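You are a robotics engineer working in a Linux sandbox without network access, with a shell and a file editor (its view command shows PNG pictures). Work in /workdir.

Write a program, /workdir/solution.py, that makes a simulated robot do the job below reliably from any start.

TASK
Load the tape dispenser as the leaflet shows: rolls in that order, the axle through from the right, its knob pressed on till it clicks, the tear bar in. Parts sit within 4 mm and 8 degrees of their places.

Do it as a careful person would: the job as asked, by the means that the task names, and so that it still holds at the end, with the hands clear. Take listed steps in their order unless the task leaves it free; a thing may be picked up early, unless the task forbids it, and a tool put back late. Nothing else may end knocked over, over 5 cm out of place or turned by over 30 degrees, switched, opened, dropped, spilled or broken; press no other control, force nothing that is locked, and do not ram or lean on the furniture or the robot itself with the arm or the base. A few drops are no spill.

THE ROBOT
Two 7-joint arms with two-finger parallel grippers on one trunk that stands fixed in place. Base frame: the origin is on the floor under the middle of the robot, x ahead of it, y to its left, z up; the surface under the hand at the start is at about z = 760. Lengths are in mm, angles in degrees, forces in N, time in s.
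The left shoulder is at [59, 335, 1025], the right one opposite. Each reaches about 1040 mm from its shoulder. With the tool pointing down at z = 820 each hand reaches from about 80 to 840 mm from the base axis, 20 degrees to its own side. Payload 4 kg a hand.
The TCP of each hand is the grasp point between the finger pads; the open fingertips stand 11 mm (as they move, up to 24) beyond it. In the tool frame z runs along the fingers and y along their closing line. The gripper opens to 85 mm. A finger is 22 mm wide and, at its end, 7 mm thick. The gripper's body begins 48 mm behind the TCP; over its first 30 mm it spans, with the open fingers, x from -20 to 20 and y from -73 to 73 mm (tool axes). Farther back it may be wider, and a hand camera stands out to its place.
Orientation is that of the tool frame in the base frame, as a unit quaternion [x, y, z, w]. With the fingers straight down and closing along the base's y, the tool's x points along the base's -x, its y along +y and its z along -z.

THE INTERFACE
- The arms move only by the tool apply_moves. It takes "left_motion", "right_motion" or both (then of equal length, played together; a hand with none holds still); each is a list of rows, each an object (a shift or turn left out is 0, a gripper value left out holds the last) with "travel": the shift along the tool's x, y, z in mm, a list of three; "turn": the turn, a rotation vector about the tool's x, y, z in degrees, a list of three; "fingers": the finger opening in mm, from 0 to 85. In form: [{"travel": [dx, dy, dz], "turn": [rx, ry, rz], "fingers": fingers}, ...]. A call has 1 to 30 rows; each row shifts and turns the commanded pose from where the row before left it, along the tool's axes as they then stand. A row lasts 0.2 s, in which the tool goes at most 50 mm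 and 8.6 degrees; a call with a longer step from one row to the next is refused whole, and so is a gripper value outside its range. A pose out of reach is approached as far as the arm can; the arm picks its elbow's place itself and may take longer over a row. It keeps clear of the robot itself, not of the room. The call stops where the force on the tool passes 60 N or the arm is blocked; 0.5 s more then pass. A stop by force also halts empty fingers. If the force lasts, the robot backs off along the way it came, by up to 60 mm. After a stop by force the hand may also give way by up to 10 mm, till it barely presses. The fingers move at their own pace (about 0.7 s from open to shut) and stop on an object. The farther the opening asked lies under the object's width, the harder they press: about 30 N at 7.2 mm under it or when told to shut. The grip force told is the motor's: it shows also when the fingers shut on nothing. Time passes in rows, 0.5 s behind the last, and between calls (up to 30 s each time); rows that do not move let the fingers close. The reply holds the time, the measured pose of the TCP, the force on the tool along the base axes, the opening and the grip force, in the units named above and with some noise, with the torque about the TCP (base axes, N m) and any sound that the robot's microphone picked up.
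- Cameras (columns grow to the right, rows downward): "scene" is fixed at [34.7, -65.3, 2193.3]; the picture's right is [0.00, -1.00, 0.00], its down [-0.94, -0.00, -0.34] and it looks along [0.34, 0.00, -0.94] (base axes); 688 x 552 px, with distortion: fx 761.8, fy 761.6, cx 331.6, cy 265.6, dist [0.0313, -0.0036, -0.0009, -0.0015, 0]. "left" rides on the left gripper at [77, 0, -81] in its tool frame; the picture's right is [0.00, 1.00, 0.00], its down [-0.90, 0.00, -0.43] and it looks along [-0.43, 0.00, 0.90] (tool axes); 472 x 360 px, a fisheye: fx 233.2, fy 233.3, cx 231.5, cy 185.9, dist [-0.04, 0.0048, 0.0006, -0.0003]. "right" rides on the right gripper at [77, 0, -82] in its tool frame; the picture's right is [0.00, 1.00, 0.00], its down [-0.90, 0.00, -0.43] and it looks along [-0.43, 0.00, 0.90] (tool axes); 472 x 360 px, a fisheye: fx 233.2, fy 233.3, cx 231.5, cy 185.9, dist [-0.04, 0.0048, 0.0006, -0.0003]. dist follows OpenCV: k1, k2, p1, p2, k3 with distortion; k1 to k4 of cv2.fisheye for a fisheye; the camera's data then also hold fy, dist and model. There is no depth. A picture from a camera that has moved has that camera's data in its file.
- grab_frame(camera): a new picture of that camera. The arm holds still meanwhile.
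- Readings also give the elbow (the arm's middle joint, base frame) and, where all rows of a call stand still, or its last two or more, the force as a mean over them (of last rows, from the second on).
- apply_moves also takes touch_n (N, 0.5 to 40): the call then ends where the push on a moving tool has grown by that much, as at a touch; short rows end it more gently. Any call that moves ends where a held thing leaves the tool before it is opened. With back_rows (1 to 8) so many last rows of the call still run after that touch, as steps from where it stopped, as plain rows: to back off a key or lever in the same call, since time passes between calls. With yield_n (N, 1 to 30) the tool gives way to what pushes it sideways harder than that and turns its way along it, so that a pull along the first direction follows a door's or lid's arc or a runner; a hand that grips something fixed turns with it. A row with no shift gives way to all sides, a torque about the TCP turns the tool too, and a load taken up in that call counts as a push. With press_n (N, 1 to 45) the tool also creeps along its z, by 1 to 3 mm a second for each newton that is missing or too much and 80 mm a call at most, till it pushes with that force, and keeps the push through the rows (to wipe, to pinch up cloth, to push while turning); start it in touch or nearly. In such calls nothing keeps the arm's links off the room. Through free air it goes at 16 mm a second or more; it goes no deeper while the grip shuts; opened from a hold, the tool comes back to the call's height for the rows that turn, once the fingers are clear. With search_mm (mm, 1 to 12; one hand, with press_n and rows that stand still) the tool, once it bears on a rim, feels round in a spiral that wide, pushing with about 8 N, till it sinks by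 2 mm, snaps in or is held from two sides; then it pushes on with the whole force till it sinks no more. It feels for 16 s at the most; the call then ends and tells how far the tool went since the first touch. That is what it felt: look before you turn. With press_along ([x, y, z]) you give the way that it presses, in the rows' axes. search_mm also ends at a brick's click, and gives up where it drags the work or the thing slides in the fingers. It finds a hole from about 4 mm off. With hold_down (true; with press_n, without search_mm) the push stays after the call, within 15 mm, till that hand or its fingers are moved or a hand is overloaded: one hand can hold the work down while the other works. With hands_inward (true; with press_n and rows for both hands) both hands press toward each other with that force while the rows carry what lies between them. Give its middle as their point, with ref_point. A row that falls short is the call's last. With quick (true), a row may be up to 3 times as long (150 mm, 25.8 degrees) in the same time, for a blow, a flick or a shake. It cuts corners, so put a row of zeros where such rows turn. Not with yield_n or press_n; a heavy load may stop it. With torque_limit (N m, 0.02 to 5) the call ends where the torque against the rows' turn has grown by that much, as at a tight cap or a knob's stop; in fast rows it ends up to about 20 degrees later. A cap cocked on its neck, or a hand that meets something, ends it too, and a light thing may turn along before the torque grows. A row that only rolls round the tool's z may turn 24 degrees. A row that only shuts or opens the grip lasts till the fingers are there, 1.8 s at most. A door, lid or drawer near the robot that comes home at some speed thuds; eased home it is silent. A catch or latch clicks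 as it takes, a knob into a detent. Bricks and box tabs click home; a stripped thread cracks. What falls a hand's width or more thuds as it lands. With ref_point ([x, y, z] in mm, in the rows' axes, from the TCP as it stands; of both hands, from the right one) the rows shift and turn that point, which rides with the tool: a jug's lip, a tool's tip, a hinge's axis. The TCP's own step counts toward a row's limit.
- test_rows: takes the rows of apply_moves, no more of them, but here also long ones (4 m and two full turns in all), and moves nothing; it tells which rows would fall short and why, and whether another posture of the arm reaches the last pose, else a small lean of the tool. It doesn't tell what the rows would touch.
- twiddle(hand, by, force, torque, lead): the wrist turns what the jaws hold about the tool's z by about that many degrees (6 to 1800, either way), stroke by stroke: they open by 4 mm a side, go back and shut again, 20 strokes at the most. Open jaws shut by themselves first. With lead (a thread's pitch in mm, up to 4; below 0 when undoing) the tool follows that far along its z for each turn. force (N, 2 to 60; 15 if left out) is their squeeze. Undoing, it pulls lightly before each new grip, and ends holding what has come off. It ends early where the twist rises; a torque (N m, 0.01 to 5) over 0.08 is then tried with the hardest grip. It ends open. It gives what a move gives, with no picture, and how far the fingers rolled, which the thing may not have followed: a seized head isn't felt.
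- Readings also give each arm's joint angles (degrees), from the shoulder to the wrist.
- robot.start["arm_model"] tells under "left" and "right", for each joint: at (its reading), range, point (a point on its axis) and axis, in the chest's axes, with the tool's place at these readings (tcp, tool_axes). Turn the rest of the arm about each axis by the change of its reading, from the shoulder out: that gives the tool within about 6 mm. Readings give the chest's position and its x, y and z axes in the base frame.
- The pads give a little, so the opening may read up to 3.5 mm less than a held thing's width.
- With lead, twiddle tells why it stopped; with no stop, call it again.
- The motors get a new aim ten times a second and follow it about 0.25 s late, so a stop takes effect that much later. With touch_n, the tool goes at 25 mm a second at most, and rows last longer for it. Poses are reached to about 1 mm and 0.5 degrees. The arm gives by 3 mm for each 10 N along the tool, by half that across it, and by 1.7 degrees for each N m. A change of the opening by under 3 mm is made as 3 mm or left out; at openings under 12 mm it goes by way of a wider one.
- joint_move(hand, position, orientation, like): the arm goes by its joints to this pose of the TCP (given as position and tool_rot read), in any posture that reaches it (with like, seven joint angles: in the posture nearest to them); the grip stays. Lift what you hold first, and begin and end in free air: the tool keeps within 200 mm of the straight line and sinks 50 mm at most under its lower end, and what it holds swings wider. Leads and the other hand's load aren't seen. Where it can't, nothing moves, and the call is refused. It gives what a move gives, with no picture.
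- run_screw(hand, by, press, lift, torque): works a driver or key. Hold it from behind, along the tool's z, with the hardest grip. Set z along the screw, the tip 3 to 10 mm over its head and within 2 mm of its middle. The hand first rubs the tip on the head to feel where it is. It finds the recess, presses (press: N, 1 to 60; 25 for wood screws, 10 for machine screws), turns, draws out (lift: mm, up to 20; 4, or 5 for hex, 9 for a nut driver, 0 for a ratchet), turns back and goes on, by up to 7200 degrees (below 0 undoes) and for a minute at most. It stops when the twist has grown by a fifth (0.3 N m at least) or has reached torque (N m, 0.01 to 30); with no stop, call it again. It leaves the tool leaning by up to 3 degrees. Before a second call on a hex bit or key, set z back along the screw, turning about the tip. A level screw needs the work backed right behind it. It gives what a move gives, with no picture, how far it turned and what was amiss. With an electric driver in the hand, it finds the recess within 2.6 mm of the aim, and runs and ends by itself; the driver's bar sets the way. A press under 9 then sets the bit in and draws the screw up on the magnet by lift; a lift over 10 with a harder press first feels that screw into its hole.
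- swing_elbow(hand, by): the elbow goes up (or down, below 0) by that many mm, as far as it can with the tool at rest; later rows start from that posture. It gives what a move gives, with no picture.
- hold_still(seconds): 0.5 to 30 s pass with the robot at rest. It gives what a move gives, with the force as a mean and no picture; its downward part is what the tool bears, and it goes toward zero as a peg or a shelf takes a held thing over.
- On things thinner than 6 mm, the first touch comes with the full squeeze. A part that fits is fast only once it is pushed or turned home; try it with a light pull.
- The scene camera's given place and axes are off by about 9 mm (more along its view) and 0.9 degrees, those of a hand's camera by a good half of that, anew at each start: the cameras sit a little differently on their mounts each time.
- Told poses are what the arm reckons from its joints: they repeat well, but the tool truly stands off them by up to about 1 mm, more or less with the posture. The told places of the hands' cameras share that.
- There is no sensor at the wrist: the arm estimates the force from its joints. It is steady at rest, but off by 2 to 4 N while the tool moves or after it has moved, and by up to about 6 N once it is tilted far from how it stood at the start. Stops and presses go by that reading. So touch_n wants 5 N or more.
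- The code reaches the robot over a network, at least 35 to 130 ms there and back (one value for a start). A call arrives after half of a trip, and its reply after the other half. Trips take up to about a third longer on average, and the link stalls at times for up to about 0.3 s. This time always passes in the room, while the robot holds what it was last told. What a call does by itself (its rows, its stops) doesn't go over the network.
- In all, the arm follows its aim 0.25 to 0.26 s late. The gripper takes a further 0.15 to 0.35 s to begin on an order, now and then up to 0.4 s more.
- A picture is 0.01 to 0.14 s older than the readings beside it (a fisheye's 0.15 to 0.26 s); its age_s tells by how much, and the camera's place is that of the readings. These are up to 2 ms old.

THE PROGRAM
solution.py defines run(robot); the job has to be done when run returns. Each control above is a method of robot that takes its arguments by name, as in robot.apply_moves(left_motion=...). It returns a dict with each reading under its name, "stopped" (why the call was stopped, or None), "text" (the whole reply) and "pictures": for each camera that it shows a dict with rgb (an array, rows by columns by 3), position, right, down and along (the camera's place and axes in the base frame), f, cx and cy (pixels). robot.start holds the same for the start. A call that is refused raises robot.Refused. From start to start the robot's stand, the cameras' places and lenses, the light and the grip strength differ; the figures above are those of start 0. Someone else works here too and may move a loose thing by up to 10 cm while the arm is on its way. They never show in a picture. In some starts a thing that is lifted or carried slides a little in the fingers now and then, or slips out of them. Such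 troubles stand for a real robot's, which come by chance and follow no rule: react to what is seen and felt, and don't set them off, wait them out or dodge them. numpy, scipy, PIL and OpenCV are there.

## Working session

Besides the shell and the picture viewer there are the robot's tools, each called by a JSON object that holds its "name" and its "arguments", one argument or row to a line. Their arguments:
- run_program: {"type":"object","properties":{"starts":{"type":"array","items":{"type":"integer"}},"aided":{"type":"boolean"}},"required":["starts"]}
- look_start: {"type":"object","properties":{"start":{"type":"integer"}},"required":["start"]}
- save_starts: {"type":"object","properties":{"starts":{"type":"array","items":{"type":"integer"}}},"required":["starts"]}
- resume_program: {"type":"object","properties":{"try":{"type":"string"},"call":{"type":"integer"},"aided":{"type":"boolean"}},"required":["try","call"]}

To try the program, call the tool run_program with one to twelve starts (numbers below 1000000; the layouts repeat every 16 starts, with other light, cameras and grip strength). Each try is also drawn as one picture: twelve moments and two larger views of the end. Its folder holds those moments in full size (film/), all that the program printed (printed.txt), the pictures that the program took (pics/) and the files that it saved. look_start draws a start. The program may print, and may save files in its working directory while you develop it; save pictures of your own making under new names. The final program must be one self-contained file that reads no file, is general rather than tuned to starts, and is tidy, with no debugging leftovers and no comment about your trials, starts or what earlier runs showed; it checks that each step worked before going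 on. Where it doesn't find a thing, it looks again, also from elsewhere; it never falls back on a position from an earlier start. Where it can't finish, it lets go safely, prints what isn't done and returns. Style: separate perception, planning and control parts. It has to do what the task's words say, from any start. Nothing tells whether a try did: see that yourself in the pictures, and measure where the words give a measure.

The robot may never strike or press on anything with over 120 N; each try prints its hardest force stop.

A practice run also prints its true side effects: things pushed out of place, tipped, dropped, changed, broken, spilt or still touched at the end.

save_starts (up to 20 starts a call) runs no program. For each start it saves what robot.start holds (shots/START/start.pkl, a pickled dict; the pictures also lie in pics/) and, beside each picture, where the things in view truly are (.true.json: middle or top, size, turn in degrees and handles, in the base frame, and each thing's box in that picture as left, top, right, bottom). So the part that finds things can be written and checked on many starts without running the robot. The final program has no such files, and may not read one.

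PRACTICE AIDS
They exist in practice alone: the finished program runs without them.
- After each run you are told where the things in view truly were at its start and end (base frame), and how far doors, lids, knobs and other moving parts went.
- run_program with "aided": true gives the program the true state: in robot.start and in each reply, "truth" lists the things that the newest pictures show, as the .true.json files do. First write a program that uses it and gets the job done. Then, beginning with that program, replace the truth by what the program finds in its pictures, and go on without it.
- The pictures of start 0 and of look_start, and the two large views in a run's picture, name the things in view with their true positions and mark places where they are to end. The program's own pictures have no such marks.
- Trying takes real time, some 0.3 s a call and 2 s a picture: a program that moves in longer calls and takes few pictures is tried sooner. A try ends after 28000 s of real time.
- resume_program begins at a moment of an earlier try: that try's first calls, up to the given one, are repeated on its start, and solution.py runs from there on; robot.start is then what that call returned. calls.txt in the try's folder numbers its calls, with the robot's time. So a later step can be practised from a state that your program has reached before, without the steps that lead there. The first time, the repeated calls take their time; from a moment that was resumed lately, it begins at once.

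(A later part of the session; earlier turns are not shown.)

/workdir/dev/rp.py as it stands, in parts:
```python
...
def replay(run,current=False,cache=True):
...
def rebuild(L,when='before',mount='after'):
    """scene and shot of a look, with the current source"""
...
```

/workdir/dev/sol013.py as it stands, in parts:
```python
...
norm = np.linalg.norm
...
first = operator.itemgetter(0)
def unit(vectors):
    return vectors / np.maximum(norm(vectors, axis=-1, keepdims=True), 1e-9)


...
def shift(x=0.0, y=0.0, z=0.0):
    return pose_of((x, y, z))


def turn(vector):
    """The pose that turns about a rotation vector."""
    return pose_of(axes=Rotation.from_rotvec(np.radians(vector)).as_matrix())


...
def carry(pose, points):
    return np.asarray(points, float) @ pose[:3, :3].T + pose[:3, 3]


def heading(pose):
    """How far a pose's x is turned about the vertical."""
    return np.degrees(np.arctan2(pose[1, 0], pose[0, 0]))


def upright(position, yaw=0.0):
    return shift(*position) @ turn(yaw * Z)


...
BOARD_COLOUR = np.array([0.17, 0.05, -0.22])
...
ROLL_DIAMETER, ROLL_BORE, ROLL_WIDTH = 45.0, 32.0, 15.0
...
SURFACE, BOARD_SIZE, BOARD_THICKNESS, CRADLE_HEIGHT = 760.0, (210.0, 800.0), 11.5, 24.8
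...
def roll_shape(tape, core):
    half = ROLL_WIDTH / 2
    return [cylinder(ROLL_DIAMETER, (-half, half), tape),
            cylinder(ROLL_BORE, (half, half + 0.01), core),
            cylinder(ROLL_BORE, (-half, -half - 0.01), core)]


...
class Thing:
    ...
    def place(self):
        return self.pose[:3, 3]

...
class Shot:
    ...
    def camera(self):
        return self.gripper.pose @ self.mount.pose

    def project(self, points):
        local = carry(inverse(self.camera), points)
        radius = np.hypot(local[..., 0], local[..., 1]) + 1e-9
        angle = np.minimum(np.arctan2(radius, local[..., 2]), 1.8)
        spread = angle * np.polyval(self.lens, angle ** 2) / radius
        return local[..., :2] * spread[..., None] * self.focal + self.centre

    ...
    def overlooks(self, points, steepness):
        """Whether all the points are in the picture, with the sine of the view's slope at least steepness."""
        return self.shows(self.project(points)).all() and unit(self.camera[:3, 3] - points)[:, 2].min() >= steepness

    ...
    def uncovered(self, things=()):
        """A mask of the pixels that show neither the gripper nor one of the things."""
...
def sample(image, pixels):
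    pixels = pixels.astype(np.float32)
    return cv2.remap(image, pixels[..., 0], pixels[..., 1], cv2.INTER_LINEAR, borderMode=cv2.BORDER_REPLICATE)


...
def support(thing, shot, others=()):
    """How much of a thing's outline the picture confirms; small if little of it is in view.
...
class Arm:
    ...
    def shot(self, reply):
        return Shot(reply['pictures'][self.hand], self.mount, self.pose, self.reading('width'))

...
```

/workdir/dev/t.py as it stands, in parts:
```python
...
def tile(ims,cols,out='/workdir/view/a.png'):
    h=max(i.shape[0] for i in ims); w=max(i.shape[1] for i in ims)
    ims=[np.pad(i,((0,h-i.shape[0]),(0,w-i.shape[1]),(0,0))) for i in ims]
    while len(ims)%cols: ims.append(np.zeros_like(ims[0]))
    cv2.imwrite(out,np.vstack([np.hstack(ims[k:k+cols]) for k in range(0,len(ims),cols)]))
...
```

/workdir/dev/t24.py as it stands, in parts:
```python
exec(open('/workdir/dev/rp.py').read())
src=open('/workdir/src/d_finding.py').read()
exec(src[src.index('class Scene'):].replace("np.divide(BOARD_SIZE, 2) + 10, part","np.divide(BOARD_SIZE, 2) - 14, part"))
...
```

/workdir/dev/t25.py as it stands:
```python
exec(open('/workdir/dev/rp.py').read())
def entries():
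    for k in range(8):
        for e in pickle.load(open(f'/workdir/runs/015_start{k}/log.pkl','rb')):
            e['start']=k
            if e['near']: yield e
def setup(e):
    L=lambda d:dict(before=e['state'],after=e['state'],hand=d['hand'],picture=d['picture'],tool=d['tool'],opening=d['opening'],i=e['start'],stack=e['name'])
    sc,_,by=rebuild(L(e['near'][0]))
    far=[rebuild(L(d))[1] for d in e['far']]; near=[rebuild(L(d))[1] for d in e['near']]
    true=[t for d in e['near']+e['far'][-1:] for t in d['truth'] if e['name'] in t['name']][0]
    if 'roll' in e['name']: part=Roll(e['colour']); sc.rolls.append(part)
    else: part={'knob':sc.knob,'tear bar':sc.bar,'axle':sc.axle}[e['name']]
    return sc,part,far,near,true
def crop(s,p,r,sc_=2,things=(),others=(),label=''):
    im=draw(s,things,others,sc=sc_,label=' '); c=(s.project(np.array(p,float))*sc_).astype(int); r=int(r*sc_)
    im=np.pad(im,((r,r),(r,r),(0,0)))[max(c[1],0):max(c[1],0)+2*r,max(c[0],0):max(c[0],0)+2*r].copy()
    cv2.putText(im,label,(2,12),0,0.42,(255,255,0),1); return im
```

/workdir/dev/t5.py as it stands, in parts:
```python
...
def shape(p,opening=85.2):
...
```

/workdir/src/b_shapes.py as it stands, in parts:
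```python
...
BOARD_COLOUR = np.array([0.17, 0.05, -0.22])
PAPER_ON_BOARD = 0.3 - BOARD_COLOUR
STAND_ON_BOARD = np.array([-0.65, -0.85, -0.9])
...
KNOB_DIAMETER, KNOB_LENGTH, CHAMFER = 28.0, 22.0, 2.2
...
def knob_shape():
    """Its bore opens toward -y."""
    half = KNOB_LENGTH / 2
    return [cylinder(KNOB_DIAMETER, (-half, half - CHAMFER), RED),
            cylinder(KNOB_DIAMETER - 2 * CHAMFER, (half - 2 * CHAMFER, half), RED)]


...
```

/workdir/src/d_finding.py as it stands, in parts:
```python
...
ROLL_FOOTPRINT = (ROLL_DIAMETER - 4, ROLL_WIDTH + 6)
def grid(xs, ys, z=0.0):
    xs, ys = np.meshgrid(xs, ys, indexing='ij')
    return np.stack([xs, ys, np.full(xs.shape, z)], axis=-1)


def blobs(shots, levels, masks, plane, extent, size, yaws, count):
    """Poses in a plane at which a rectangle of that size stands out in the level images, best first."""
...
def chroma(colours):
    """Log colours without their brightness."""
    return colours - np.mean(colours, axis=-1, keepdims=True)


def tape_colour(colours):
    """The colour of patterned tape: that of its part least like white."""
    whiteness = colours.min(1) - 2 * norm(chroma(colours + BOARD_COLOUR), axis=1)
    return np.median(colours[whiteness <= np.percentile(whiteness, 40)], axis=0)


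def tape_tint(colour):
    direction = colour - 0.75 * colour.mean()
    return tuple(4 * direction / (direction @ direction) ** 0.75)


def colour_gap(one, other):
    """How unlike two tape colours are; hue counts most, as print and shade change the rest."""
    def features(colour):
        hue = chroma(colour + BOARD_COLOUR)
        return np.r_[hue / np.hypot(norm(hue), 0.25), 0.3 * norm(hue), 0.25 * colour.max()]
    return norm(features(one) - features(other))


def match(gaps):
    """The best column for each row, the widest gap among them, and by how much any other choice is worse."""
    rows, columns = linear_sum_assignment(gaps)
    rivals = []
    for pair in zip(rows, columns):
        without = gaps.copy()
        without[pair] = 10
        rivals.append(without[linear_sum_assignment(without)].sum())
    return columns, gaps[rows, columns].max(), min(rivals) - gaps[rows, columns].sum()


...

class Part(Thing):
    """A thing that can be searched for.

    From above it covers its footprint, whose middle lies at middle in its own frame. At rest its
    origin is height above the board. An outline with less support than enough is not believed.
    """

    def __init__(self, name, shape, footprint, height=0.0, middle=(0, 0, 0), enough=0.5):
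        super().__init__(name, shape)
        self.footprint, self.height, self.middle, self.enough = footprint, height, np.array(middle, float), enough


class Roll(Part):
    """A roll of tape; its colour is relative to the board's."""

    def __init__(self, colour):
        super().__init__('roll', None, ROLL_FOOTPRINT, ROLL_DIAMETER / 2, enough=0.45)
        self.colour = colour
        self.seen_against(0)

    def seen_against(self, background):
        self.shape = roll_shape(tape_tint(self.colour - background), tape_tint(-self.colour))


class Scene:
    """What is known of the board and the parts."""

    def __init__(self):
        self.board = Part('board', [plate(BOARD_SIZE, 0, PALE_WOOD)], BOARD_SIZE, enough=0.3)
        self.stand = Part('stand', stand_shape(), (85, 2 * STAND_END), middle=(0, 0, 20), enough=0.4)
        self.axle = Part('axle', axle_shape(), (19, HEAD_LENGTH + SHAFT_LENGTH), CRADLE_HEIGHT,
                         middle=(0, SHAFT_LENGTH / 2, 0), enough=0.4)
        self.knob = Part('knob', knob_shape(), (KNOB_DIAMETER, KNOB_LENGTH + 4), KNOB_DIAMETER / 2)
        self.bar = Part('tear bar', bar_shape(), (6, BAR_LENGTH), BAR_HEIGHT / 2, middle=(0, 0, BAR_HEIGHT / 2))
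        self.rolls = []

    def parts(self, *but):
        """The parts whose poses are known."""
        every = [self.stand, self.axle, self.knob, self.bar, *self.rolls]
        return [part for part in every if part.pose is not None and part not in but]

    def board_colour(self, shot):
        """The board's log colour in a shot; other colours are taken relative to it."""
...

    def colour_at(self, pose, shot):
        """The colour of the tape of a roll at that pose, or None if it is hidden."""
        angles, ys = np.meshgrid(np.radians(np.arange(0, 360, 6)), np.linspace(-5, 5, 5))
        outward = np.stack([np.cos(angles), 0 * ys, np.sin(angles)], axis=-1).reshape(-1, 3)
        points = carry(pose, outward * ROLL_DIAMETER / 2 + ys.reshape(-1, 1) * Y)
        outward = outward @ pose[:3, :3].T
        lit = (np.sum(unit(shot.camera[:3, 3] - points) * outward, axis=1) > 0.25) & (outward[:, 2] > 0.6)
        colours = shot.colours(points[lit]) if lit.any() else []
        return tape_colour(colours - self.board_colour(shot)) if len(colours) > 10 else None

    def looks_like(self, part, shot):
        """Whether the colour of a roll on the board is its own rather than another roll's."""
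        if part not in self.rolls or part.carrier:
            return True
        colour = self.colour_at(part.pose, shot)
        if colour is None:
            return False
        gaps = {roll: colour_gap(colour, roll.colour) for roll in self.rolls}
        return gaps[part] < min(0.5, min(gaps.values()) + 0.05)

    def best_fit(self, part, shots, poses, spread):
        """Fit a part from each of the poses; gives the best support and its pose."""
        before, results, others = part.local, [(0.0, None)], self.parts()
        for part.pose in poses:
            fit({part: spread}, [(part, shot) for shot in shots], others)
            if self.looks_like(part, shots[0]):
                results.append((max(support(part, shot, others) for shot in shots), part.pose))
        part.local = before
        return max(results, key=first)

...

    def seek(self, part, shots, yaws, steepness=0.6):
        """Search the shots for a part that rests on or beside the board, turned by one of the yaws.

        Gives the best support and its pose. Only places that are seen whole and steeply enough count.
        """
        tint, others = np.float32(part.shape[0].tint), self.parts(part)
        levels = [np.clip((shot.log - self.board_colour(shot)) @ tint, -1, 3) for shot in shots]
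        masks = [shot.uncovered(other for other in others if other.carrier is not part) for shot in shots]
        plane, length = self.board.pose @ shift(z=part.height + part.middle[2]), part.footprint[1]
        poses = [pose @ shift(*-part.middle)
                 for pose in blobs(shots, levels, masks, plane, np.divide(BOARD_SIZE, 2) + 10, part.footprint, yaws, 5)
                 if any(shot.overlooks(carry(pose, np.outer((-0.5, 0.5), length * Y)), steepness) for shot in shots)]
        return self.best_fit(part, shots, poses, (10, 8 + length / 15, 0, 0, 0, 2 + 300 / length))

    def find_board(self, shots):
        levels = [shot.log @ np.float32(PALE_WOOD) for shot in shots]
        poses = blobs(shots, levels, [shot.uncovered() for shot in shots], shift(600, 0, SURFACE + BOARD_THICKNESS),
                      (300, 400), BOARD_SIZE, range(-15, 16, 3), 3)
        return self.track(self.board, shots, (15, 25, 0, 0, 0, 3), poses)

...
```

View /workdir/view/a.png

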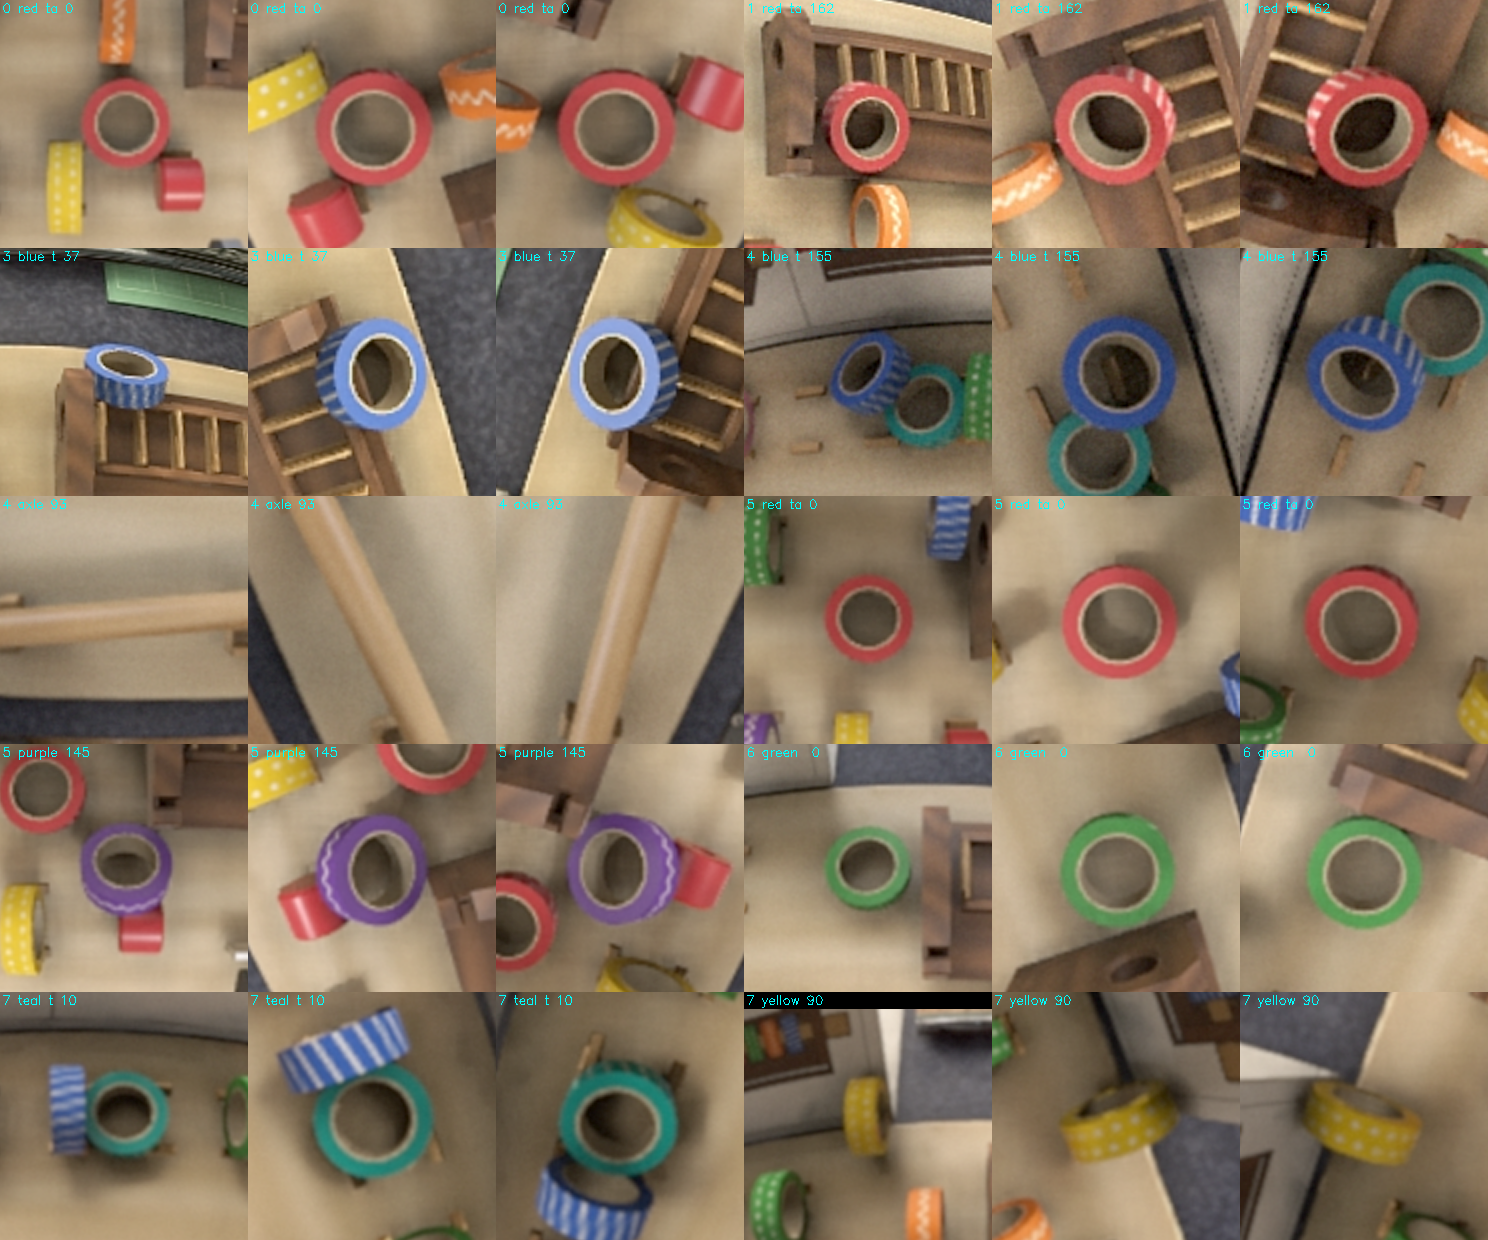

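```bash
cd /workdir && python3 - <<'E'
s=open('src/d_finding.py').read()

# parts
old=s[s.index("class Part(Thing):"):s.index("class Scene:")]
new='''class Part(Thing):
    """A thing that can be searched for.

    From above it covers its footprint, whose middle lies at middle in its own frame. At rest its
    origin is height above the board. An outline with less support than enough is not believed.
    """

    def __init__(self, name, shape, footprint, height=0.0, middle=(0, 0, 0), enough=0.5):
        super().__init__(name, shape)
        self.footprint, self.height, self.middle, self.enough = footprint, height, np.array(middle, float), enough
        self.tumbles = footprint[1] < 50

    def attitudes(self, pose):
        """Poses from which to fit the part if it has fallen about there."""
        if self.tumbles:
            angles = [(0, 90), *itertools.product(range(0, 180, 30), [0]), *itertools.product(range(0, 360, 60), [55])]
            return [upright(pose[:3, 3], yaw) @ turn(pitch * X) for yaw, pitch in angles]
        return [shift(z=z) @ pose for z in (0, -12, 12)]

    def leeway(self, size):
        """A spread that lets the part shift by so much, and turn so that its ends shift about as far."""
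        angle = np.degrees(1.5 * size / max(self.footprint))
        return size, size, size, angle, 0, angle


class Roll(Part):
    """A roll of tape; its colour is relative to the board's."""

    def __init__(self, colour):
        super().__init__('roll', None, ROLL_FOOTPRINT, ROLL_DIAMETER / 2, enough=0.45)
        self.colour = colour
        self.seen_against(0)

    def seen_against(self, background):
        self.shape = roll_shape(tape_tint(self.colour - background), tape_tint(-self.colour))


'''
s=s.replace(old,new)

old=s[s.index("    def colour_at(self"):s.index("    def looks_like(")]
new='''    def colour_at(self, pose, shot):
        """The colour of the tape of a roll at that pose, or None if it is hidden."""
        angles, ys = np.meshgrid(np.radians(np.arange(0, 360, 6)), np.linspace(-5, 5, 5))
        radial = np.stack([np.cos(angles), 0 * ys, np.sin(angles)], axis=-1).reshape(-1, 3)
        axial = np.where(ys.reshape(-1, 1) > 0, Y, -Y)
        points = carry(pose, np.vstack([radial * ROLL_DIAMETER / 2 + ys.reshape(-1, 1) * Y,
                                        radial * (ROLL_DIAMETER / 2 - 3) + axial * ROLL_WIDTH / 2]))
        outward = np.vstack([radial, axial]) @ pose[:3, :3].T
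        lit = (np.sum(unit(shot.camera[:3, 3] - points) * outward, axis=1) > 0.25) & (outward[:, 2] > 0.6)
        colours = shot.colours(points[lit]) if lit.any() else []
        return tape_colour(colours - self.board_colour(shot)) if len(colours) > 10 else None

'''
s=s.replace(old,new)

old=s[s.index("    def seek(self"):s.index("    def find_board(")]
new='''    def spots(self, part, shots, footprint, yaws, margin, hidden):
        """Poses on the board, or up to margin beside it, where something has the look of a part."""
        tint = np.float32(part.shape[0].tint)
        levels = [np.clip((shot.log - self.board_colour(shot)) @ tint, -1, 3) for shot in shots]
        plane = self.board.pose @ shift(z=part.height + part.middle[2])
        return blobs(shots, levels, [shot.uncovered(hidden) for shot in shots], plane,
                     np.divide(BOARD_SIZE, 2) + margin, footprint, yaws, 5)

    def seek(self, part, shots, yaws, steepness=0.6):
        """Search the shots for a part that rests on the board, turned by one of the yaws.

        Gives the best support and its pose. Only places that are seen whole and steeply enough count.
        """
        hidden, length = [other for other in self.parts(part) if other.carrier is not part], part.footprint[1]
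        poses = [pose @ shift(*-part.middle) for pose in self.spots(part, shots, part.footprint, yaws, -14, hidden)
                 if any(shot.overlooks(carry(pose, np.outer((-0.5, 0.5), length * Y)), steepness) for shot in shots)]
        return self.best_fit(part, shots, poses, (10, 8 + length / 15, 0, 0, 0, 2 + 300 / length))

    def seek_fallen(self, part, shot):
        """The same for a part that may lie anyhow, also beside the board or on something else."""
        footprint, yaws = ((max(part.footprint) - 5,) * 2, [0]) if part.tumbles else (part.footprint, range(0, 360, 4))
        spots = self.spots(part, [shot], footprint, yaws, 90, self.parts(part, self.stand))
        poses = [pose for spot in spots if shot.overlooks(carry(spot, np.outer((-0.5, 0.5), footprint[1] * Y)), 0.6)
                 for pose in part.attitudes(spot @ shift(*-part.middle))]
        return self.best_fit(part, [shot], poses, part.leeway(12))

'''
s=s.replace(old,new)
s=s.replace("results.append((max(support(part, shot, others) for shot in shots), part.pose))","results.append((max(support(part, shot, others) for shot in shots), part.pose))")
open('src/d_finding.py','w').write(s)
E
cat > dev/t27.py <<'E'
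exec(open('/workdir/dev/t25.py').read())
only=sys.argv[1]
def tilt(p): return np.degrees(np.arccos(abs(p[2,1])))
for e in entries():
    if only not in e['name']: continue
    sc,part,far,near,true=setup(e); t=time.time()
    R=[sc.seek_fallen(part,s) for s in far]; t1=time.time()-t
    c=np.array(true['centre']); mid=lambda p:carry(p,(0,101.5,0)) if part is sc.axle else p[:3,3]
    out=' '.join(f"{q:.2f}"+(f"({norm(mid(p)-c):.0f})" if p is not None else '') for q,p in R)
    q,p=max(R,key=first)
    if p is not None:
        t=time.time(); q2,p2=sc.best_fit(part,near,[p]+part.attitudes(p),part.leeway(10)); t2=time.time()-t
        if p2 is not None:
            part.pose=p2; out+=f" | {q2:.2f} {[round(support(part,s,sc.parts()),2) for s in near]} err {np.round(mid(p2)-c,1)} tilt {tilt(p2):.0f} yaw {heading(p2):.0f} {t2:.1f}s"
    print(e['start'],e['name'][:6],true['tilt'],f'{t1:.1f}s',out)
E
python3 dev/t27.py roll 2>&1 | sed 's/np.float64//g'
```

```text
0 orange 90 1.9s 0.72(147) | 0.55 [(0.55), (0.2)] err [127.2  55.5  16.4] tilt 87 yaw 4 1.2s
0 purple 90 2.5s 0.78(1) | 0.79 [(0.79), (0.78)] err [ 0.3 -0.   0.2] tilt 90 yaw -1 1.1s
0 red ta 0 3.3s 0.35(303)
1 purple 90 1.9s 0.86(2) | 0.86 [(0.86), (0.8)] err [-1.   0.7 -0. ] tilt 90 yaw -180 1.4s
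1 orange 90 2.6s 0.70(252)
1 red ta 162 3.8s 0.44(311)
2 orange 90 2.5s 0.46(171) | 0.27 [(0.27), (0.0)] err [  81.5 -150.9    4.1] tilt 30 yaw -63 0.8s
2 green  90 3.5s 0.93(2) | 0.91 [(0.89), (0.91)] err [-0.4  1.4  0.7] tilt 90 yaw -1 1.2s
2 teal t 90 3.2s 0.76(5) | 0.84 [(0.75), (0.84)] err [-0.5  0.5 -0.5] tilt 89 yaw -1 1.2s
3 orange 90 1.5s 0.70(6) | 0.80 [(0.8), (0.8)] err [ 0.5  0.3 -0. ] tilt 90 yaw 0 1.1s
3 teal t 90 2.4s 0.81(1) | 0.80 [(0.8), (0.78)] err [-0.4  0.7 -1.4] tilt 90 yaw -174 1.3s
3 blue t 37 1.4s 0.00
4 purple 90 1.8s 0.79(2) | 0.80 [(0.8), (0.8)] err [ 0.1 -0.7  0.4] tilt 90 yaw 1 1.3s
4 green  90 5.1s 0.00 0.26(197)
4 blue t 155 4.8s 0.00 0.00
5 blue t 90 1.7s 0.00
5 red ta 0 2.1s 0.90(5) | 0.91 [(0.86), (0.91)] err [ 0.8 -0.1  1.2] tilt 6 yaw 0 0.8s
5 purple 145 1.7s 0.85(3) | 0.86 [(0.86), (0.81)] err [-0.1 -0.2  0.1] tilt 34 yaw -68 0.8s
6 orange 90 1.1s 0.69(258)
6 blue t 90 1.6s 0.00
6 green  0 1.8s 0.81(5) | 0.86 [(0.86), (0.84)] err [0.1 0.5 2.1] tilt 3 yaw -0 1.0s
7 orange 90 3.1s 0.76(1) | 0.74 [(0.73), (0.74)] err [ 0.1 -0.4 -1. ] tilt 90 yaw 0 1.3s
7 teal t 10 10.0s 0.84(2) 0.78(8) 0.81(5) | 0.89 [(0.89), (0.8)] err [1.  0.1 2.2] tilt 13 yaw 1 1.3s
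7 yellow 90 3.9s 0.73(13) | 0.77 [(0.77), (0.58)] err [-0.1 -1.3 -3.9] tilt 86 yaw 1 1.2s
```

```bash
cd /workdir && cat > dev/t28.py <<'E'
exec(open('/workdir/dev/t25.py').read())
ims=[]
for e in entries():
    if (e['start'],e['name'][:3]) not in [(0,'ora'),(0,'red'),(1,'red'),(2,'ora'),(3,'blu'),(4,'gre'),(4,'blu'),(5,'blu')]: continue
    sc,part,far,near,true=setup(e); c=np.array(true['centre']); s=far[-1]
    spots=sc.spots(part,[s],(36,36),[0],90,sc.parts(part,sc.stand))
    lv=np.clip((s.log-sc.board_colour(s))@np.float32(part.shape[0].tint),-1,3)*s.uncovered(sc.parts(part,sc.stand))
    im=cv2.cvtColor(np.clip((lv+1)*63,0,255).astype(np.uint8),cv2.COLOR_GRAY2BGR)
    for k,p in enumerate(spots): cv2.putText(im,str(k),tuple(s.project(p[:3,3]).astype(int).tolist()),0,0.5,(0,0,255),1)
    cv2.circle(im,tuple(s.project(c).astype(int).tolist()),30,(0,255,0),1); cv2.putText(im,f"{e['start']} {e['name']}",(4,14),0,.5,(255,255,0),1)
    ims.append(im[:280]); print(e['start'],e['name'],[round(norm(p[:3,3]-c)) for p in spots],part.colour)
tile(ims,3)
E
python3 dev/t28.py && echo done
```

```text
0 orange tape roll [240, 262, 226, 146, 340] [ 0.16 -0.34 -0.82]
0 red tape roll [307, 199, 218, 260, 306] [-0.07 -0.76 -0.52]
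1 red tape roll [350, 320, 158, 148, 137] [ 0.09 -0.68 -0.45]
2 orange tape roll [351, 370, 170, 200, 95] [ 0.18 -0.26 -0.69]
3 blue tape roll [198, 316, 233, 316, 170] [-1.   -0.61  0.14]
4 green tape roll [320, 192, 231, 149, 166] [-1.04 -0.31 -0.77]
4 blue tape roll [474, 280, 139, 170, 437] [-1.04 -0.61  0.17]
5 blue tape roll [343, 312, 275, 275, 233] [-1.13 -0.73 -0.  ]
done
```

View /workdir/view/a.png

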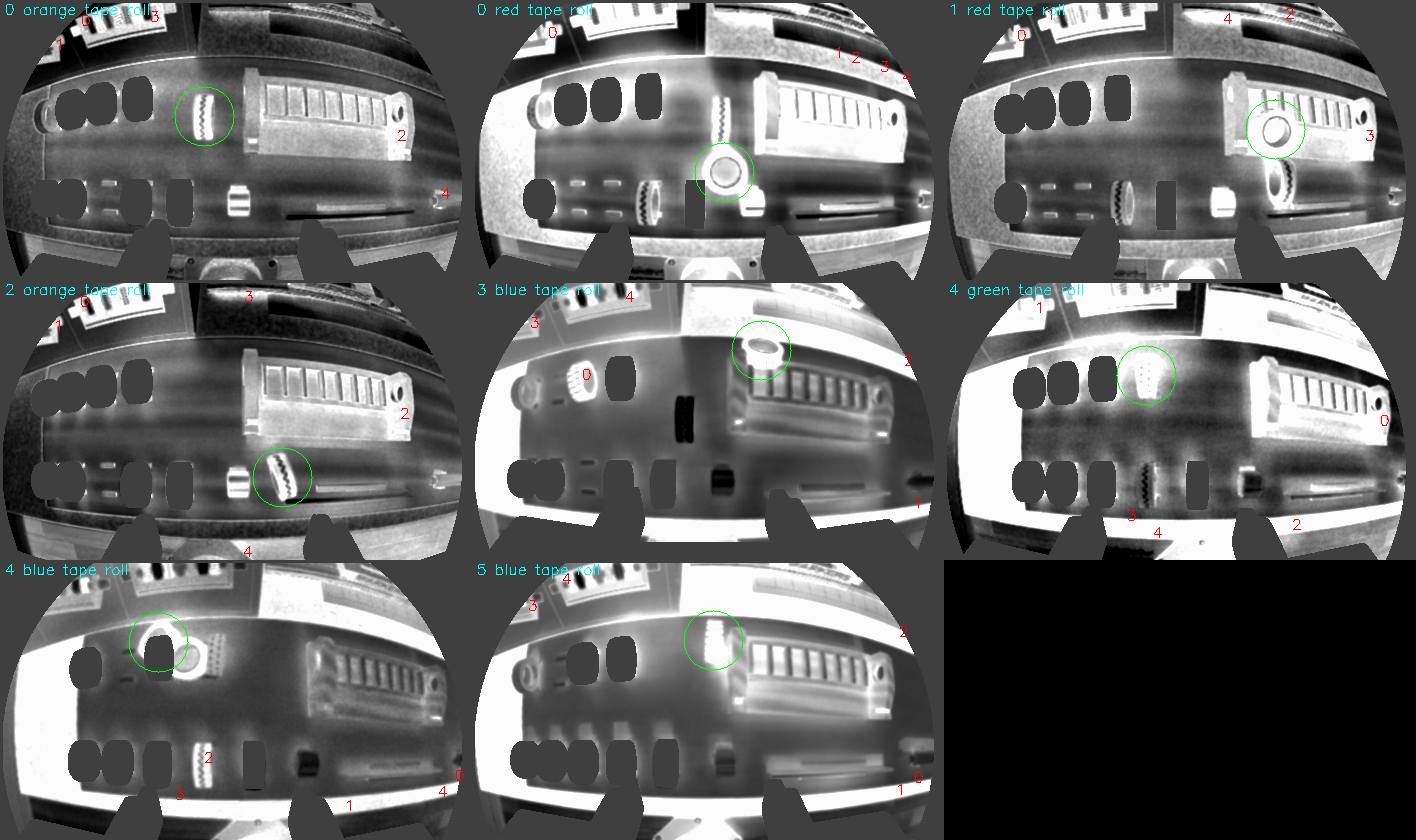

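```bash
cd /workdir && python3 - <<'E'
s=open('src/d_finding.py').read()
old=s[s.index("def colour_gap("):s.index("def match(")]
new='''def colour_gap(one, other):
    """How unlike two colours are; hue counts most, as print and shade change the rest."""
    def features(colours):
        hue = chroma(colours + BOARD_COLOUR)
        strength = norm(hue, axis=-1, keepdims=True)
        return np.concatenate([hue / np.hypot(strength, 0.25), 0.3 * strength, 0.25 * colours.max(-1)[..., None]], -1)
    return norm(features(one) - features(other), axis=-1)


'''
s=s.replace(old,new)
open('src/d_finding.py','w').write(s)
E
cat > dev/t28.py <<'E'
exec(open('/workdir/dev/t25.py').read())
ims=[]
for e in entries():
    sc,part,far,near,true=setup(e); c=np.array(true['centre']); s=far[-1]
    if e['name']=='knob':
        print(e['start'],[np.round(np.median(x.colours(c+grid(range(-6,7,2),range(-6,7,2),11)),0)-sc.board_colour(x),2) for x in [s]+near]); part.colour=np.array([0,-0.8,-0.55])
    if (e['start'],e['name'][:3]) not in [(0,'ora'),(0,'red'),(1,'red'),(2,'ora'),(3,'blu'),(4,'gre'),(4,'blu'),(5,'blu'),(7,'yel'),(7,'kno'),(4,'kno'),(7,'tea')] or 'bar' in e['name']: continue
    lv=(2*np.exp(-(colour_gap(s.log-sc.board_colour(s),part.colour)/0.35)**2)).astype(np.float32)
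    spots=blobs([s],[lv],[s.uncovered()],sc.board.pose@shift(z=part.height),np.divide(BOARD_SIZE,2)+60,(36,36),[0],5)
    im=cv2.cvtColor(np.clip(lv*127,0,255).astype(np.uint8),cv2.COLOR_GRAY2BGR)
    for k,p in enumerate(spots): cv2.putText(im,str(k),tuple(s.project(p[:3,3]).astype(int).tolist()),0,0.5,(0,0,255),1)
    cv2.circle(im,tuple(s.project(c).astype(int).tolist()),30,(0,255,0),1); cv2.putText(im,f"{e['start']} {e['name']}",(4,14),0,.5,(255,255,0),1)
    ims.append(im[:250]); print(e['start'],e['name'],[round(norm(p[:3,3]-c)) for p in spots],part.colour)
tile(ims,3)
E
python3 dev/t28.py && echo done
```

```text
0 orange tape roll [12, 333, 262, 348, 396] [ 0.16 -0.34 -0.82]
0 red tape roll [17, 33, 244, 268, 237] [-0.07 -0.76 -0.52]
1 red tape roll [95, 5, 311, 22, 28] [ 0.09 -0.68 -0.45]
1 [array([ 0.09, -0.77, -0.5 ], dtype=float32), array([ 0.15, -0.78, -0.5 ], dtype=float32), array([ 0.14, -0.88, -0.59], dtype=float32)]
2 orange tape roll [1, 256, 310, 359, 62] [ 0.18 -0.26 -0.69]
2 [array([ 0.02, -1.14, -0.84], dtype=float32), array([ 0.05, -1.12, -0.81], dtype=float32), array([ 0.04, -1.14, -0.82], dtype=float32)]
3 blue tape roll [3, 207, 383, 367, 70] [-1.   -0.61  0.14]
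3 [array([ 0.11, -0.88, -0.6 ], dtype=float32), array([ 0.21, -0.79, -0.52], dtype=float32), array([ 0.19, -0.89, -0.6 ], dtype=float32)]
4 green tape roll [7, 284, 234, 184, 233] [-1.04 -0.31 -0.77]
4 blue tape roll [8, 172, 250, 374, 201] [-1.04 -0.61  0.17]
4 [array([ 0.04, -0.63, -0.41], dtype=float32), array([ 0.01, -0.95, -0.66], dtype=float32), array([ 0.04, -0.92, -0.65], dtype=float32)]
4 knob [224, 283, 7, 296, 250] [ 0.   -0.8  -0.55]
5 blue tape roll [12] [-1.13 -0.73 -0.  ]
6 [array([ 0.14, -0.6 , -0.34], dtype=float32), array([ 0.15, -0.68, -0.42], dtype=float32), array([ 0.12, -0.9 , -0.62], dtype=float32)]
7 teal tape roll [13, 34, 31] [-1.1  -0.2  -0.04]
7 yellow tape roll [5, 174, 199, 189, 262] [ 0.05  0.02 -0.76]
7 [array([-0.17, -1.26, -1.  ], dtype=float32), array([-0.14, -1.32, -1.03], dtype=float32), array([-0.1 , -1.27, -0.97], dtype=float32)]
7 knob [173, 2, 204, 172, 200] [ 0.   -0.8  -0.55]
done
```

View /workdir/view/a.png

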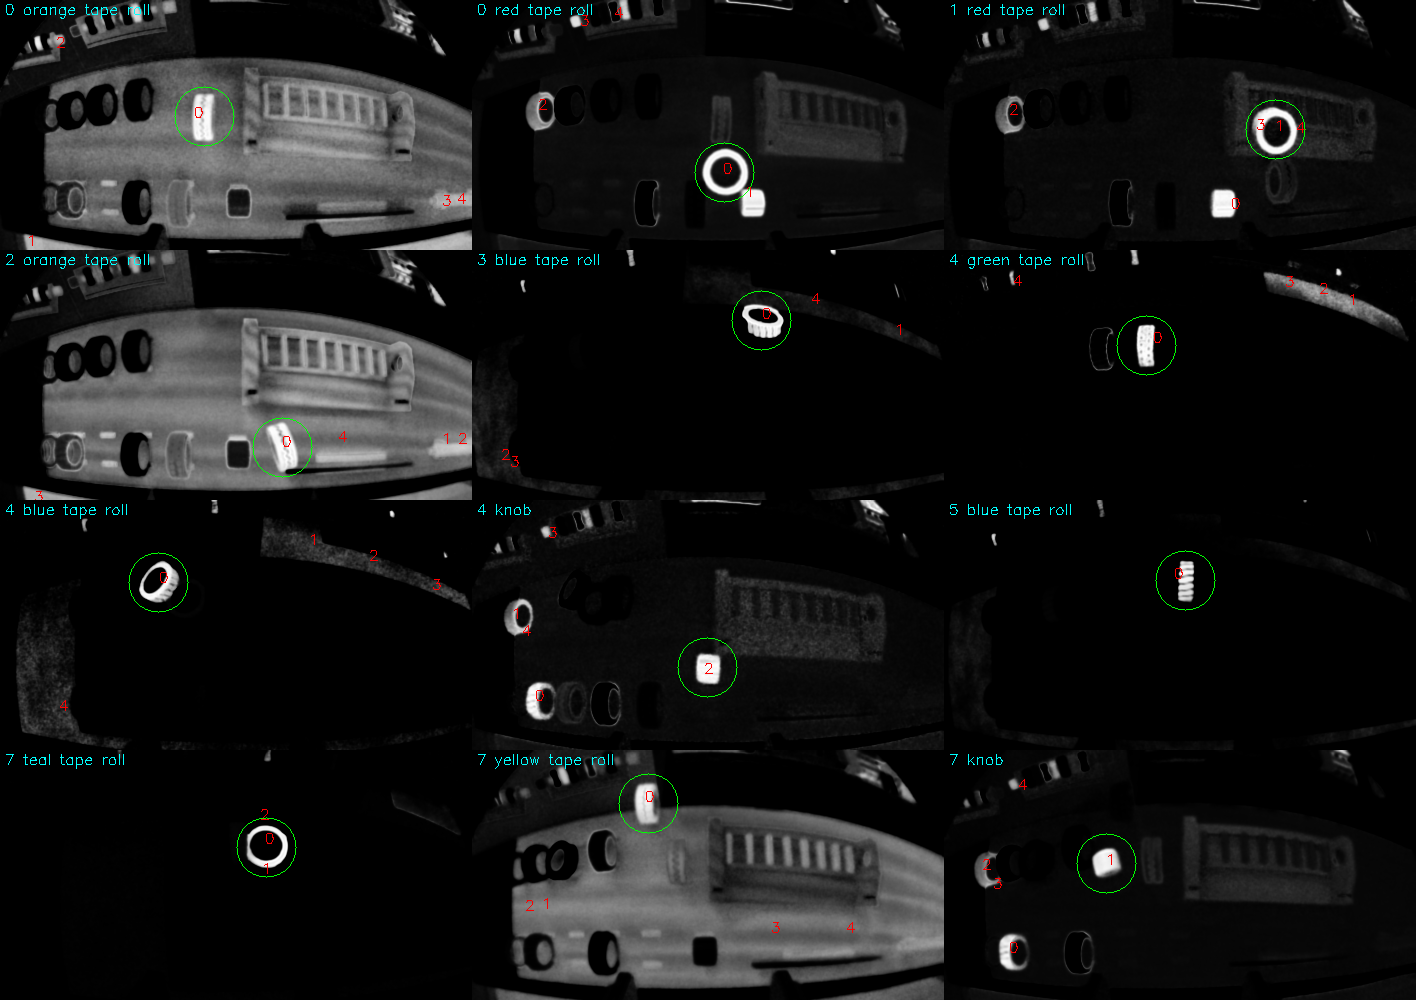

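```bash
cd /workdir && python3 - <<'E'
s=open('src/d_finding.py').read()
old=s[s.index("class Part(Thing):"):s.index("class Scene:")]
new='''class Part(Thing):
    """A thing that can be searched for.

    From above it covers its footprint, whose middle lies at middle in its own frame. At rest its
    origin is height above the board. An outline with less support than enough is not believed.
    """

    def __init__(self, name, shape, footprint, height=0.0, middle=(0, 0, 0), enough=0.5):
        super().__init__(name, shape)
        self.footprint, self.height, self.middle, self.enough = footprint, height, np.array(middle, float), enough

    def leeway(self, size):
        """A spread that lets the part shift by so much, and turn so that its ends shift about as far."""
        angle = np.degrees(1.5 * size / max(self.footprint))
        return size, size, size, angle, 0, angle

    def attitudes(self, pose):
        """Poses from which to fit the part if it has fallen about there."""
        return [shift(z=z) @ pose for z in (0, -12, 12)]


class Round(Part):
    """A short round part that may tumble. Its colour is relative to the board's."""

    def __init__(self, name, shape, footprint, height, colour, enough):
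        super().__init__(name, shape, footprint, height, enough=enough)
        self.colour = colour

    def attitudes(self, pose):
        angles = [(0, 90), *itertools.product(range(0, 180, 30), [0]), *itertools.product(range(0, 360, 60), [55])]
        return [upright(pose[:3, 3], yaw) @ turn(pitch * X) for yaw, pitch in angles]


class Roll(Round):

    def __init__(self, colour):
        super().__init__('roll', None, ROLL_FOOTPRINT, ROLL_DIAMETER / 2, colour, 0.45)
        self.seen_against(0)

    def seen_against(self, background):
        self.shape = roll_shape(tape_tint(self.colour - background), tape_tint(-self.colour))


'''
s=s.replace(old,new)
s=s.replace("""        self.knob = Part('knob', knob_shape(), (KNOB_DIAMETER, KNOB_LENGTH + 4), KNOB_DIAMETER / 2)
""","""        self.knob = Round('knob', knob_shape(), (KNOB_DIAMETER, KNOB_LENGTH + 4), KNOB_DIAMETER / 2, KNOB_COLOUR, 0.5)
""")
old=s[s.index("    def spots(self"):s.index("    def find_board(")]
new='''    def spots_by_shape(self, part, shots, yaws, margin, steepness=0.6):
        """Poses on the board, or up to margin beside it, at which the shots show a part's footprint whole."""
        tint, ends = np.float32(part.shape[0].tint), np.outer((-0.5, 0.5), part.footprint[1] * Y)
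        levels = [np.clip((shot.log - self.board_colour(shot)) @ tint, -1, 3) for shot in shots]
        masks = [shot.uncovered(other for other in self.parts(part) if other.carrier is not part) for shot in shots]
        poses = blobs(shots, levels, masks, self.board.pose @ shift(z=part.height + part.middle[2]),
                      np.divide(BOARD_SIZE, 2) + margin, part.footprint, yaws, 5)
        return [pose @ shift(*-part.middle) for pose in poses
                if any(shot.overlooks(carry(pose, ends), steepness) for shot in shots)]

    def spots_by_colour(self, part, shot, margin):
        """The same for patches of a part's colour, the largest ones first."""
        across, along = np.divide(BOARD_SIZE, 2) + margin
        points = carry(self.board.pose, grid(np.arange(-across, across, 2), np.arange(-along, along, 2), part.height))
        pixels = shot.project(points)
        alike = colour_gap(sample(shot.log, pixels) - self.board_colour(shot), part.colour) < 0.22
        alike = np.uint8(alike & (sample(shot.uncovered(), pixels) > 0.5))
        stats = cv2.connectedComponentsWithStats(cv2.morphologyEx(alike, cv2.MORPH_CLOSE, np.ones((3, 3))))[2][1:]
        places = [points[top + height // 2, left + width // 2]
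                  for left, top, width, height, area in stats[np.argsort(-stats[:, 4])] if 30 < area < 1500]
        return [shift(*place) for place in places if shot.overlooks(place[None], 0.6)][:5]

    def seek(self, part, shots, yaws, steepness=0.6):
        """Search the shots for a part that rests on the board, turned by one of the yaws, like best_fit."""
        length = part.footprint[1]
        return self.best_fit(part, shots, self.spots_by_shape(part, shots, yaws, -14, steepness),
                             (10, 8 + length / 15, 0, 0, 0, 2 + 300 / length))

    def seek_fallen(self, part, shot):
        """The same for a part that may lie anyhow, also beside the board or on something else."""
        if isinstance(part, Round):
            spots = self.spots_by_colour(part, shot, 70)
        else:
            spots = self.spots_by_shape(part, [shot], range(0, 360, 4), 20)
        return self.best_fit(part, [shot], [pose for spot in spots for pose in part.attitudes(spot)], part.leeway(12))

'''
s=s.replace(old,new)
open('src/d_finding.py','w').write(s)
s=open('src/b_shapes.py').read()
s=s.replace("PAPER_ON_BOARD =","KNOB_COLOUR = np.array([0.05, -0.9, -0.6])\nPAPER_ON_BOARD =")
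open('src/b_shapes.py','w').write(s)
E
python3 dev/t27.py '' 2>&1 | sed 's/np.float64//g'
```

```text
0 orange 90 4.4s 0.74(4) | 0.77 [(0.76), (0.77)] err [ 0.3  1.  -0.9] tilt 90 yaw -1 1.5s
0 purple 90 1.1s 0.75(1) | 0.79 [(0.79), (0.78)] err [ 0.3 -0.   0.2] tilt 90 yaw -1 1.5s
0 red ta 0 2.9s 0.80(5) | 0.75 [(0.75), (0.65)] err [0.4 0.7 3.8] tilt 14 yaw -122 1.3s
0 tear b 0 4.5s 0.76(2) | 0.56 [(0.28), (0.56)] err [1.1 3.6 9.8] tilt 89 yaw -0 0.3s
0 axle 91 3.4s 0.60(9) | 0.62 [(0.53), (0.62)] err [ 0.4 -0.7 -4.6] tilt 86 yaw 8 0.4s
1 purple 90 1.0s 0.86(1) | 0.86 [(0.86), (0.8)] err [-1.   0.7 -0. ] tilt 90 yaw -180 1.3s
1 orange 90 3.1s 0.60(277)
1 red ta 162 2.6s 0.61(3) | 0.53 [(0.53), (0.21)] err [-4.  -0.8  1.9] tilt 67 yaw 146 1.2s
1 knob 90 0.8s 0.84(5) | 0.77 [(0.77), (0.75)] err [-0.4  1.3 -0.5] tilt 90 yaw -0 0.7s
1 tear b 0 4.6s 0.59(1) | 0.50 [(0.5), (0.31)] err [ 1.5 -5.3 14.8] tilt 90 yaw -180 0.3s
1 axle 91 7.2s 0.51(64) 0.63(102) | 0.24 [(0.21), (0.24)] err [-40.6  93.5  16.3] tilt 89 yaw -180 0.4s
2 orange 90 3.6s 0.70(2) | 0.69 [(0.62), (0.69)] err [-1.1  0.9 -1.7] tilt 89 yaw 17 1.5s
2 green  90 1.0s 0.93(2) | 0.91 [(0.89), (0.91)] err [-0.4  1.4  0.7] tilt 90 yaw -1 1.2s
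2 teal t 90 1.0s 0.72(7) | 0.84 [(0.75), (0.84)] err [-0.5  0.5 -0.5] tilt 89 yaw 179 1.1s
2 knob 0 0.8s 0.86(10) | 0.84 [(0.84), (0.64)] err [-0.7  0.1  3.1] tilt 16 yaw -56 0.7s
2 tear b 111 4.1s 0.28(100) | 0.29 [(0.11), (0.29)] err [-31.6 102.8  -9.5] tilt 87 yaw -1 0.3s
2 axle 91 7.3s 0.45(12) 0.61(4) | 0.62 [(0.6), (0.62)] err [ 1.3 -0.3 -0.8] tilt 88 yaw 13 0.5s
3 orange 90 0.9s 0.73(4) | 0.80 [(0.8), (0.8)] err [ 0.5  0.3 -0. ] tilt 90 yaw -180 1.3s
3 teal t 90 0.9s 0.80(1) | 0.80 [(0.8), (0.76)] err [-0.4  0.7 -1.3] tilt 90 yaw 6 1.2s
3 blue t 37 0.9s 0.70(1) | 0.81 [(0.81), (0.68)] err [-0. -0.  1.] tilt 39 yaw -69 1.2s
3 knob 90 0.7s 0.80(7) | 0.76 [(0.72), (0.76)] err [ 0.3  0.9 -0.6] tilt 90 yaw 0 0.7s
3 tear b 115 3.7s 0.13(224) | 0.16 [(0.11), (0.16)] err [175.  128.5  -0. ] tilt 88 yaw -177 0.2s
3 axle 90 3.9s 0.70(4) | 0.61 [(0.61), (0.61)] err [0.4 0.8 0.3] tilt 89 yaw 0 0.5s
4 purple 90 1.0s 0.79(2) | 0.80 [(0.8), (0.8)] err [ 0.  -0.7  0.3] tilt 90 yaw 1 1.4s
4 green  90 2.7s 0.86(1) 0.81(1) | 0.85 [(0.85), (0.71)] err [ 0.5 -0.6  2.3] tilt 90 yaw 0 1.3s
4 blue t 155 1.8s 0.80(5) 0.79(0) | 0.88 [(0.88), (0.82)] err [-0.4 -0.1  2.5] tilt 27 yaw -4 1.3s
4 knob 90 0.7s 0.80(6) | 0.73 [(0.73), (0.28)] err [-0.  -3.1 -1.7] tilt 62 yaw -179 0.6s
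4 tear b 0 3.8s 0.62(3) | 0.27 [(0.23), (0.27)] err [ 3.   9.1 34.2] tilt 82 yaw -1 0.2s
4 axle 93 3.3s 0.41(15) | 0.39 [(0.39), (0.28)] err [  0.5 -11.    1.1] tilt 88 yaw 5 0.5s
5 blue t 90 0.9s 0.67(3) | 0.82 [(0.66), (0.82)] err [ 0.4 -0.3 -0.2] tilt 88 yaw 176 1.2s
5 red ta 0 2.5s 0.90(5) | 0.91 [(0.85), (0.91)] err [ 0.8 -0.1  1.2] tilt 6 yaw 0 1.3s
5 purple 145 1.0s 0.85(3) | 0.86 [(0.86), (0.81)] err [-0.1 -0.3  0.1] tilt 34 yaw -68 1.3s
5 tear b 0 4.4s 0.65(31) | 0.59 [(0.59), (0.27)] err [ 1.  19.3 12.5] tilt 86 yaw -0 0.3s
5 axle 91 7.1s 0.44(41) 0.67(3) | 0.65 [(0.64), (0.65)] err [ 1.6 -0.9  0.3] tilt 88 yaw 11 0.4s
6 orange 90 3.4s 0.75(2) | 0.75 [(0.75), (0.65)] err [-0.7 -0.7 -0.1] tilt 90 yaw -180 1.4s
6 blue t 90 0.9s 0.57(20) | 0.53 [(0.24), (0.53)] err [ 0.1 13.1 15.6] tilt 81 yaw 98 1.2s
6 green  0 1.0s 0.81(5) | 0.86 [(0.86), (0.84)] err [0.1 0.5 2.1] tilt 3 yaw -0 1.3s
6 knob 90 0.8s 0.80(3) | 0.72 [(0.72), (0.69)] err [-0.3 -0.5 -0.3] tilt 90 yaw 2 0.8s
6 axle 91 3.6s 0.41(29) | 0.49 [(0.49), (0.23)] err [-1.5 21.2 -6.4] tilt 86 yaw 3 0.3s
7 orange 90 4.3s 0.77(1) | 0.74 [(0.73), (0.74)] err [ 0.1 -0.4 -1. ] tilt 90 yaw 0 1.3s
7 teal t 10 2.7s 0.84(2) 0.79(4) 0.80(6) | 0.89 [(0.89), (0.79)] err [1.  0.1 2.2] tilt 13 yaw 1 1.3s
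7 yellow 90 0.9s 0.73(12) | 0.78 [(0.78), (0.58)] err [-0.1 -1.3 -3.9] tilt 86 yaw 0 1.2s
7 knob 90 0.7s 0.74(17) | 0.74 [(0.07), (0.74)] err [ 1.2  0.5 -7.3] tilt 85 yaw -79 0.8s
7 tear b 0 4.3s 0.62(16) | 0.52 [(0.52), (0.3)] err [ 2.5  7.8 21.5] tilt 90 yaw 0 0.3s
7 axle 90 4.0s 0.67(11) | 0.54 [(0.54), (0.53)] err [ 0.5  0.5 -0.6] tilt 89 yaw 1 0.5s
```

```bash
cd /workdir && cat > dev/t29.py <<'E'
exec(open('/workdir/dev/t25.py').read())
ims=[]
def contrast(pose,s):
    out=[]
    for side in (-1,1):
        a=np.radians(np.arange(0,360,20)); rad=np.c_[np.cos(a),0*a,np.sin(a)]
        mid,ring=(s.colours(carry(pose,r*rad+side*11*Y)) for r in (2,9))
        cos=unit(s.camera[:3,3]-pose[:3,3])@pose[:3,1]*side
        if cos>0 and len(mid): out.append(f"side{side} cos{cos:.2f} {np.round(np.median(mid,0)-np.median(ring,0),2)}")
    return ' '.join(out)
for e in entries():
    if e['name']!='knob': continue
    sc,part,far,near,true=setup(e)
    q,p=sc.seek_fallen(part,far[-1]); q,p=sc.best_fit(part,near,[p]+part.attitudes(p),part.leeway(10))
    for s in near: print(e['start'],contrast(p,s))
    ims+=[crop(s,true['centre'],32,3,label=f"{e['start']}") for s in near]
for r in (16,18,20,21,22,23):
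    for L in replay(f'013_start{r}'):
        if L['stack'].startswith('aim_at<fetch<press_knob'):
            sc,s,by=rebuild(L,'after'); print(r,contrast(sc.knob.pose,s)); ims.append(crop(s,sc.knob.place,32,3,label=str(r)))
tile(ims,6)
E
python3 dev/t29.py && echo done
```

```text
1 side1 cos0.22 [-0.03 -0.09 -0.1 ]
1 side-1 cos0.27 [-0.3  -0.53 -0.45]
2 side1 cos1.00 [ 0.   -0.   -0.01]
2 side1 cos0.86 [0.   0.   0.01]
3 side1 cos0.26 [-0.02 -0.05 -0.04]
3 side-1 cos0.23 [-0.54 -0.71 -0.77]
4 side1 cos0.22 [ 0.02 -0.14 -0.04]
4 side1 cos0.66 [-0.12 -0.31 -0.23]
6 side1 cos0.26 [-0.02 -0.05 -0.06]
6 side-1 cos0.23 [-0.24 -0.42 -0.42]
7 side1 cos0.22 [ 0.06 -0.02  0.01]
7 side1 cos0.10 [0.05 0.02 0.  ]
16 side1 cos0.44 [ 0.02 -0.03 -0.03]
18 side1 cos0.43 [ 0.01 -0.02 -0.05]
20 side1 cos0.42 [-0.01 -0.05 -0.04]
21 side1 cos0.45 [-0.02 -0.04 -0.06]
22 side1 cos0.46 [ 0.01 -0.03 -0.01]
23 side1 cos0.45 [-0.03 -0.05 -0.07]
done
```

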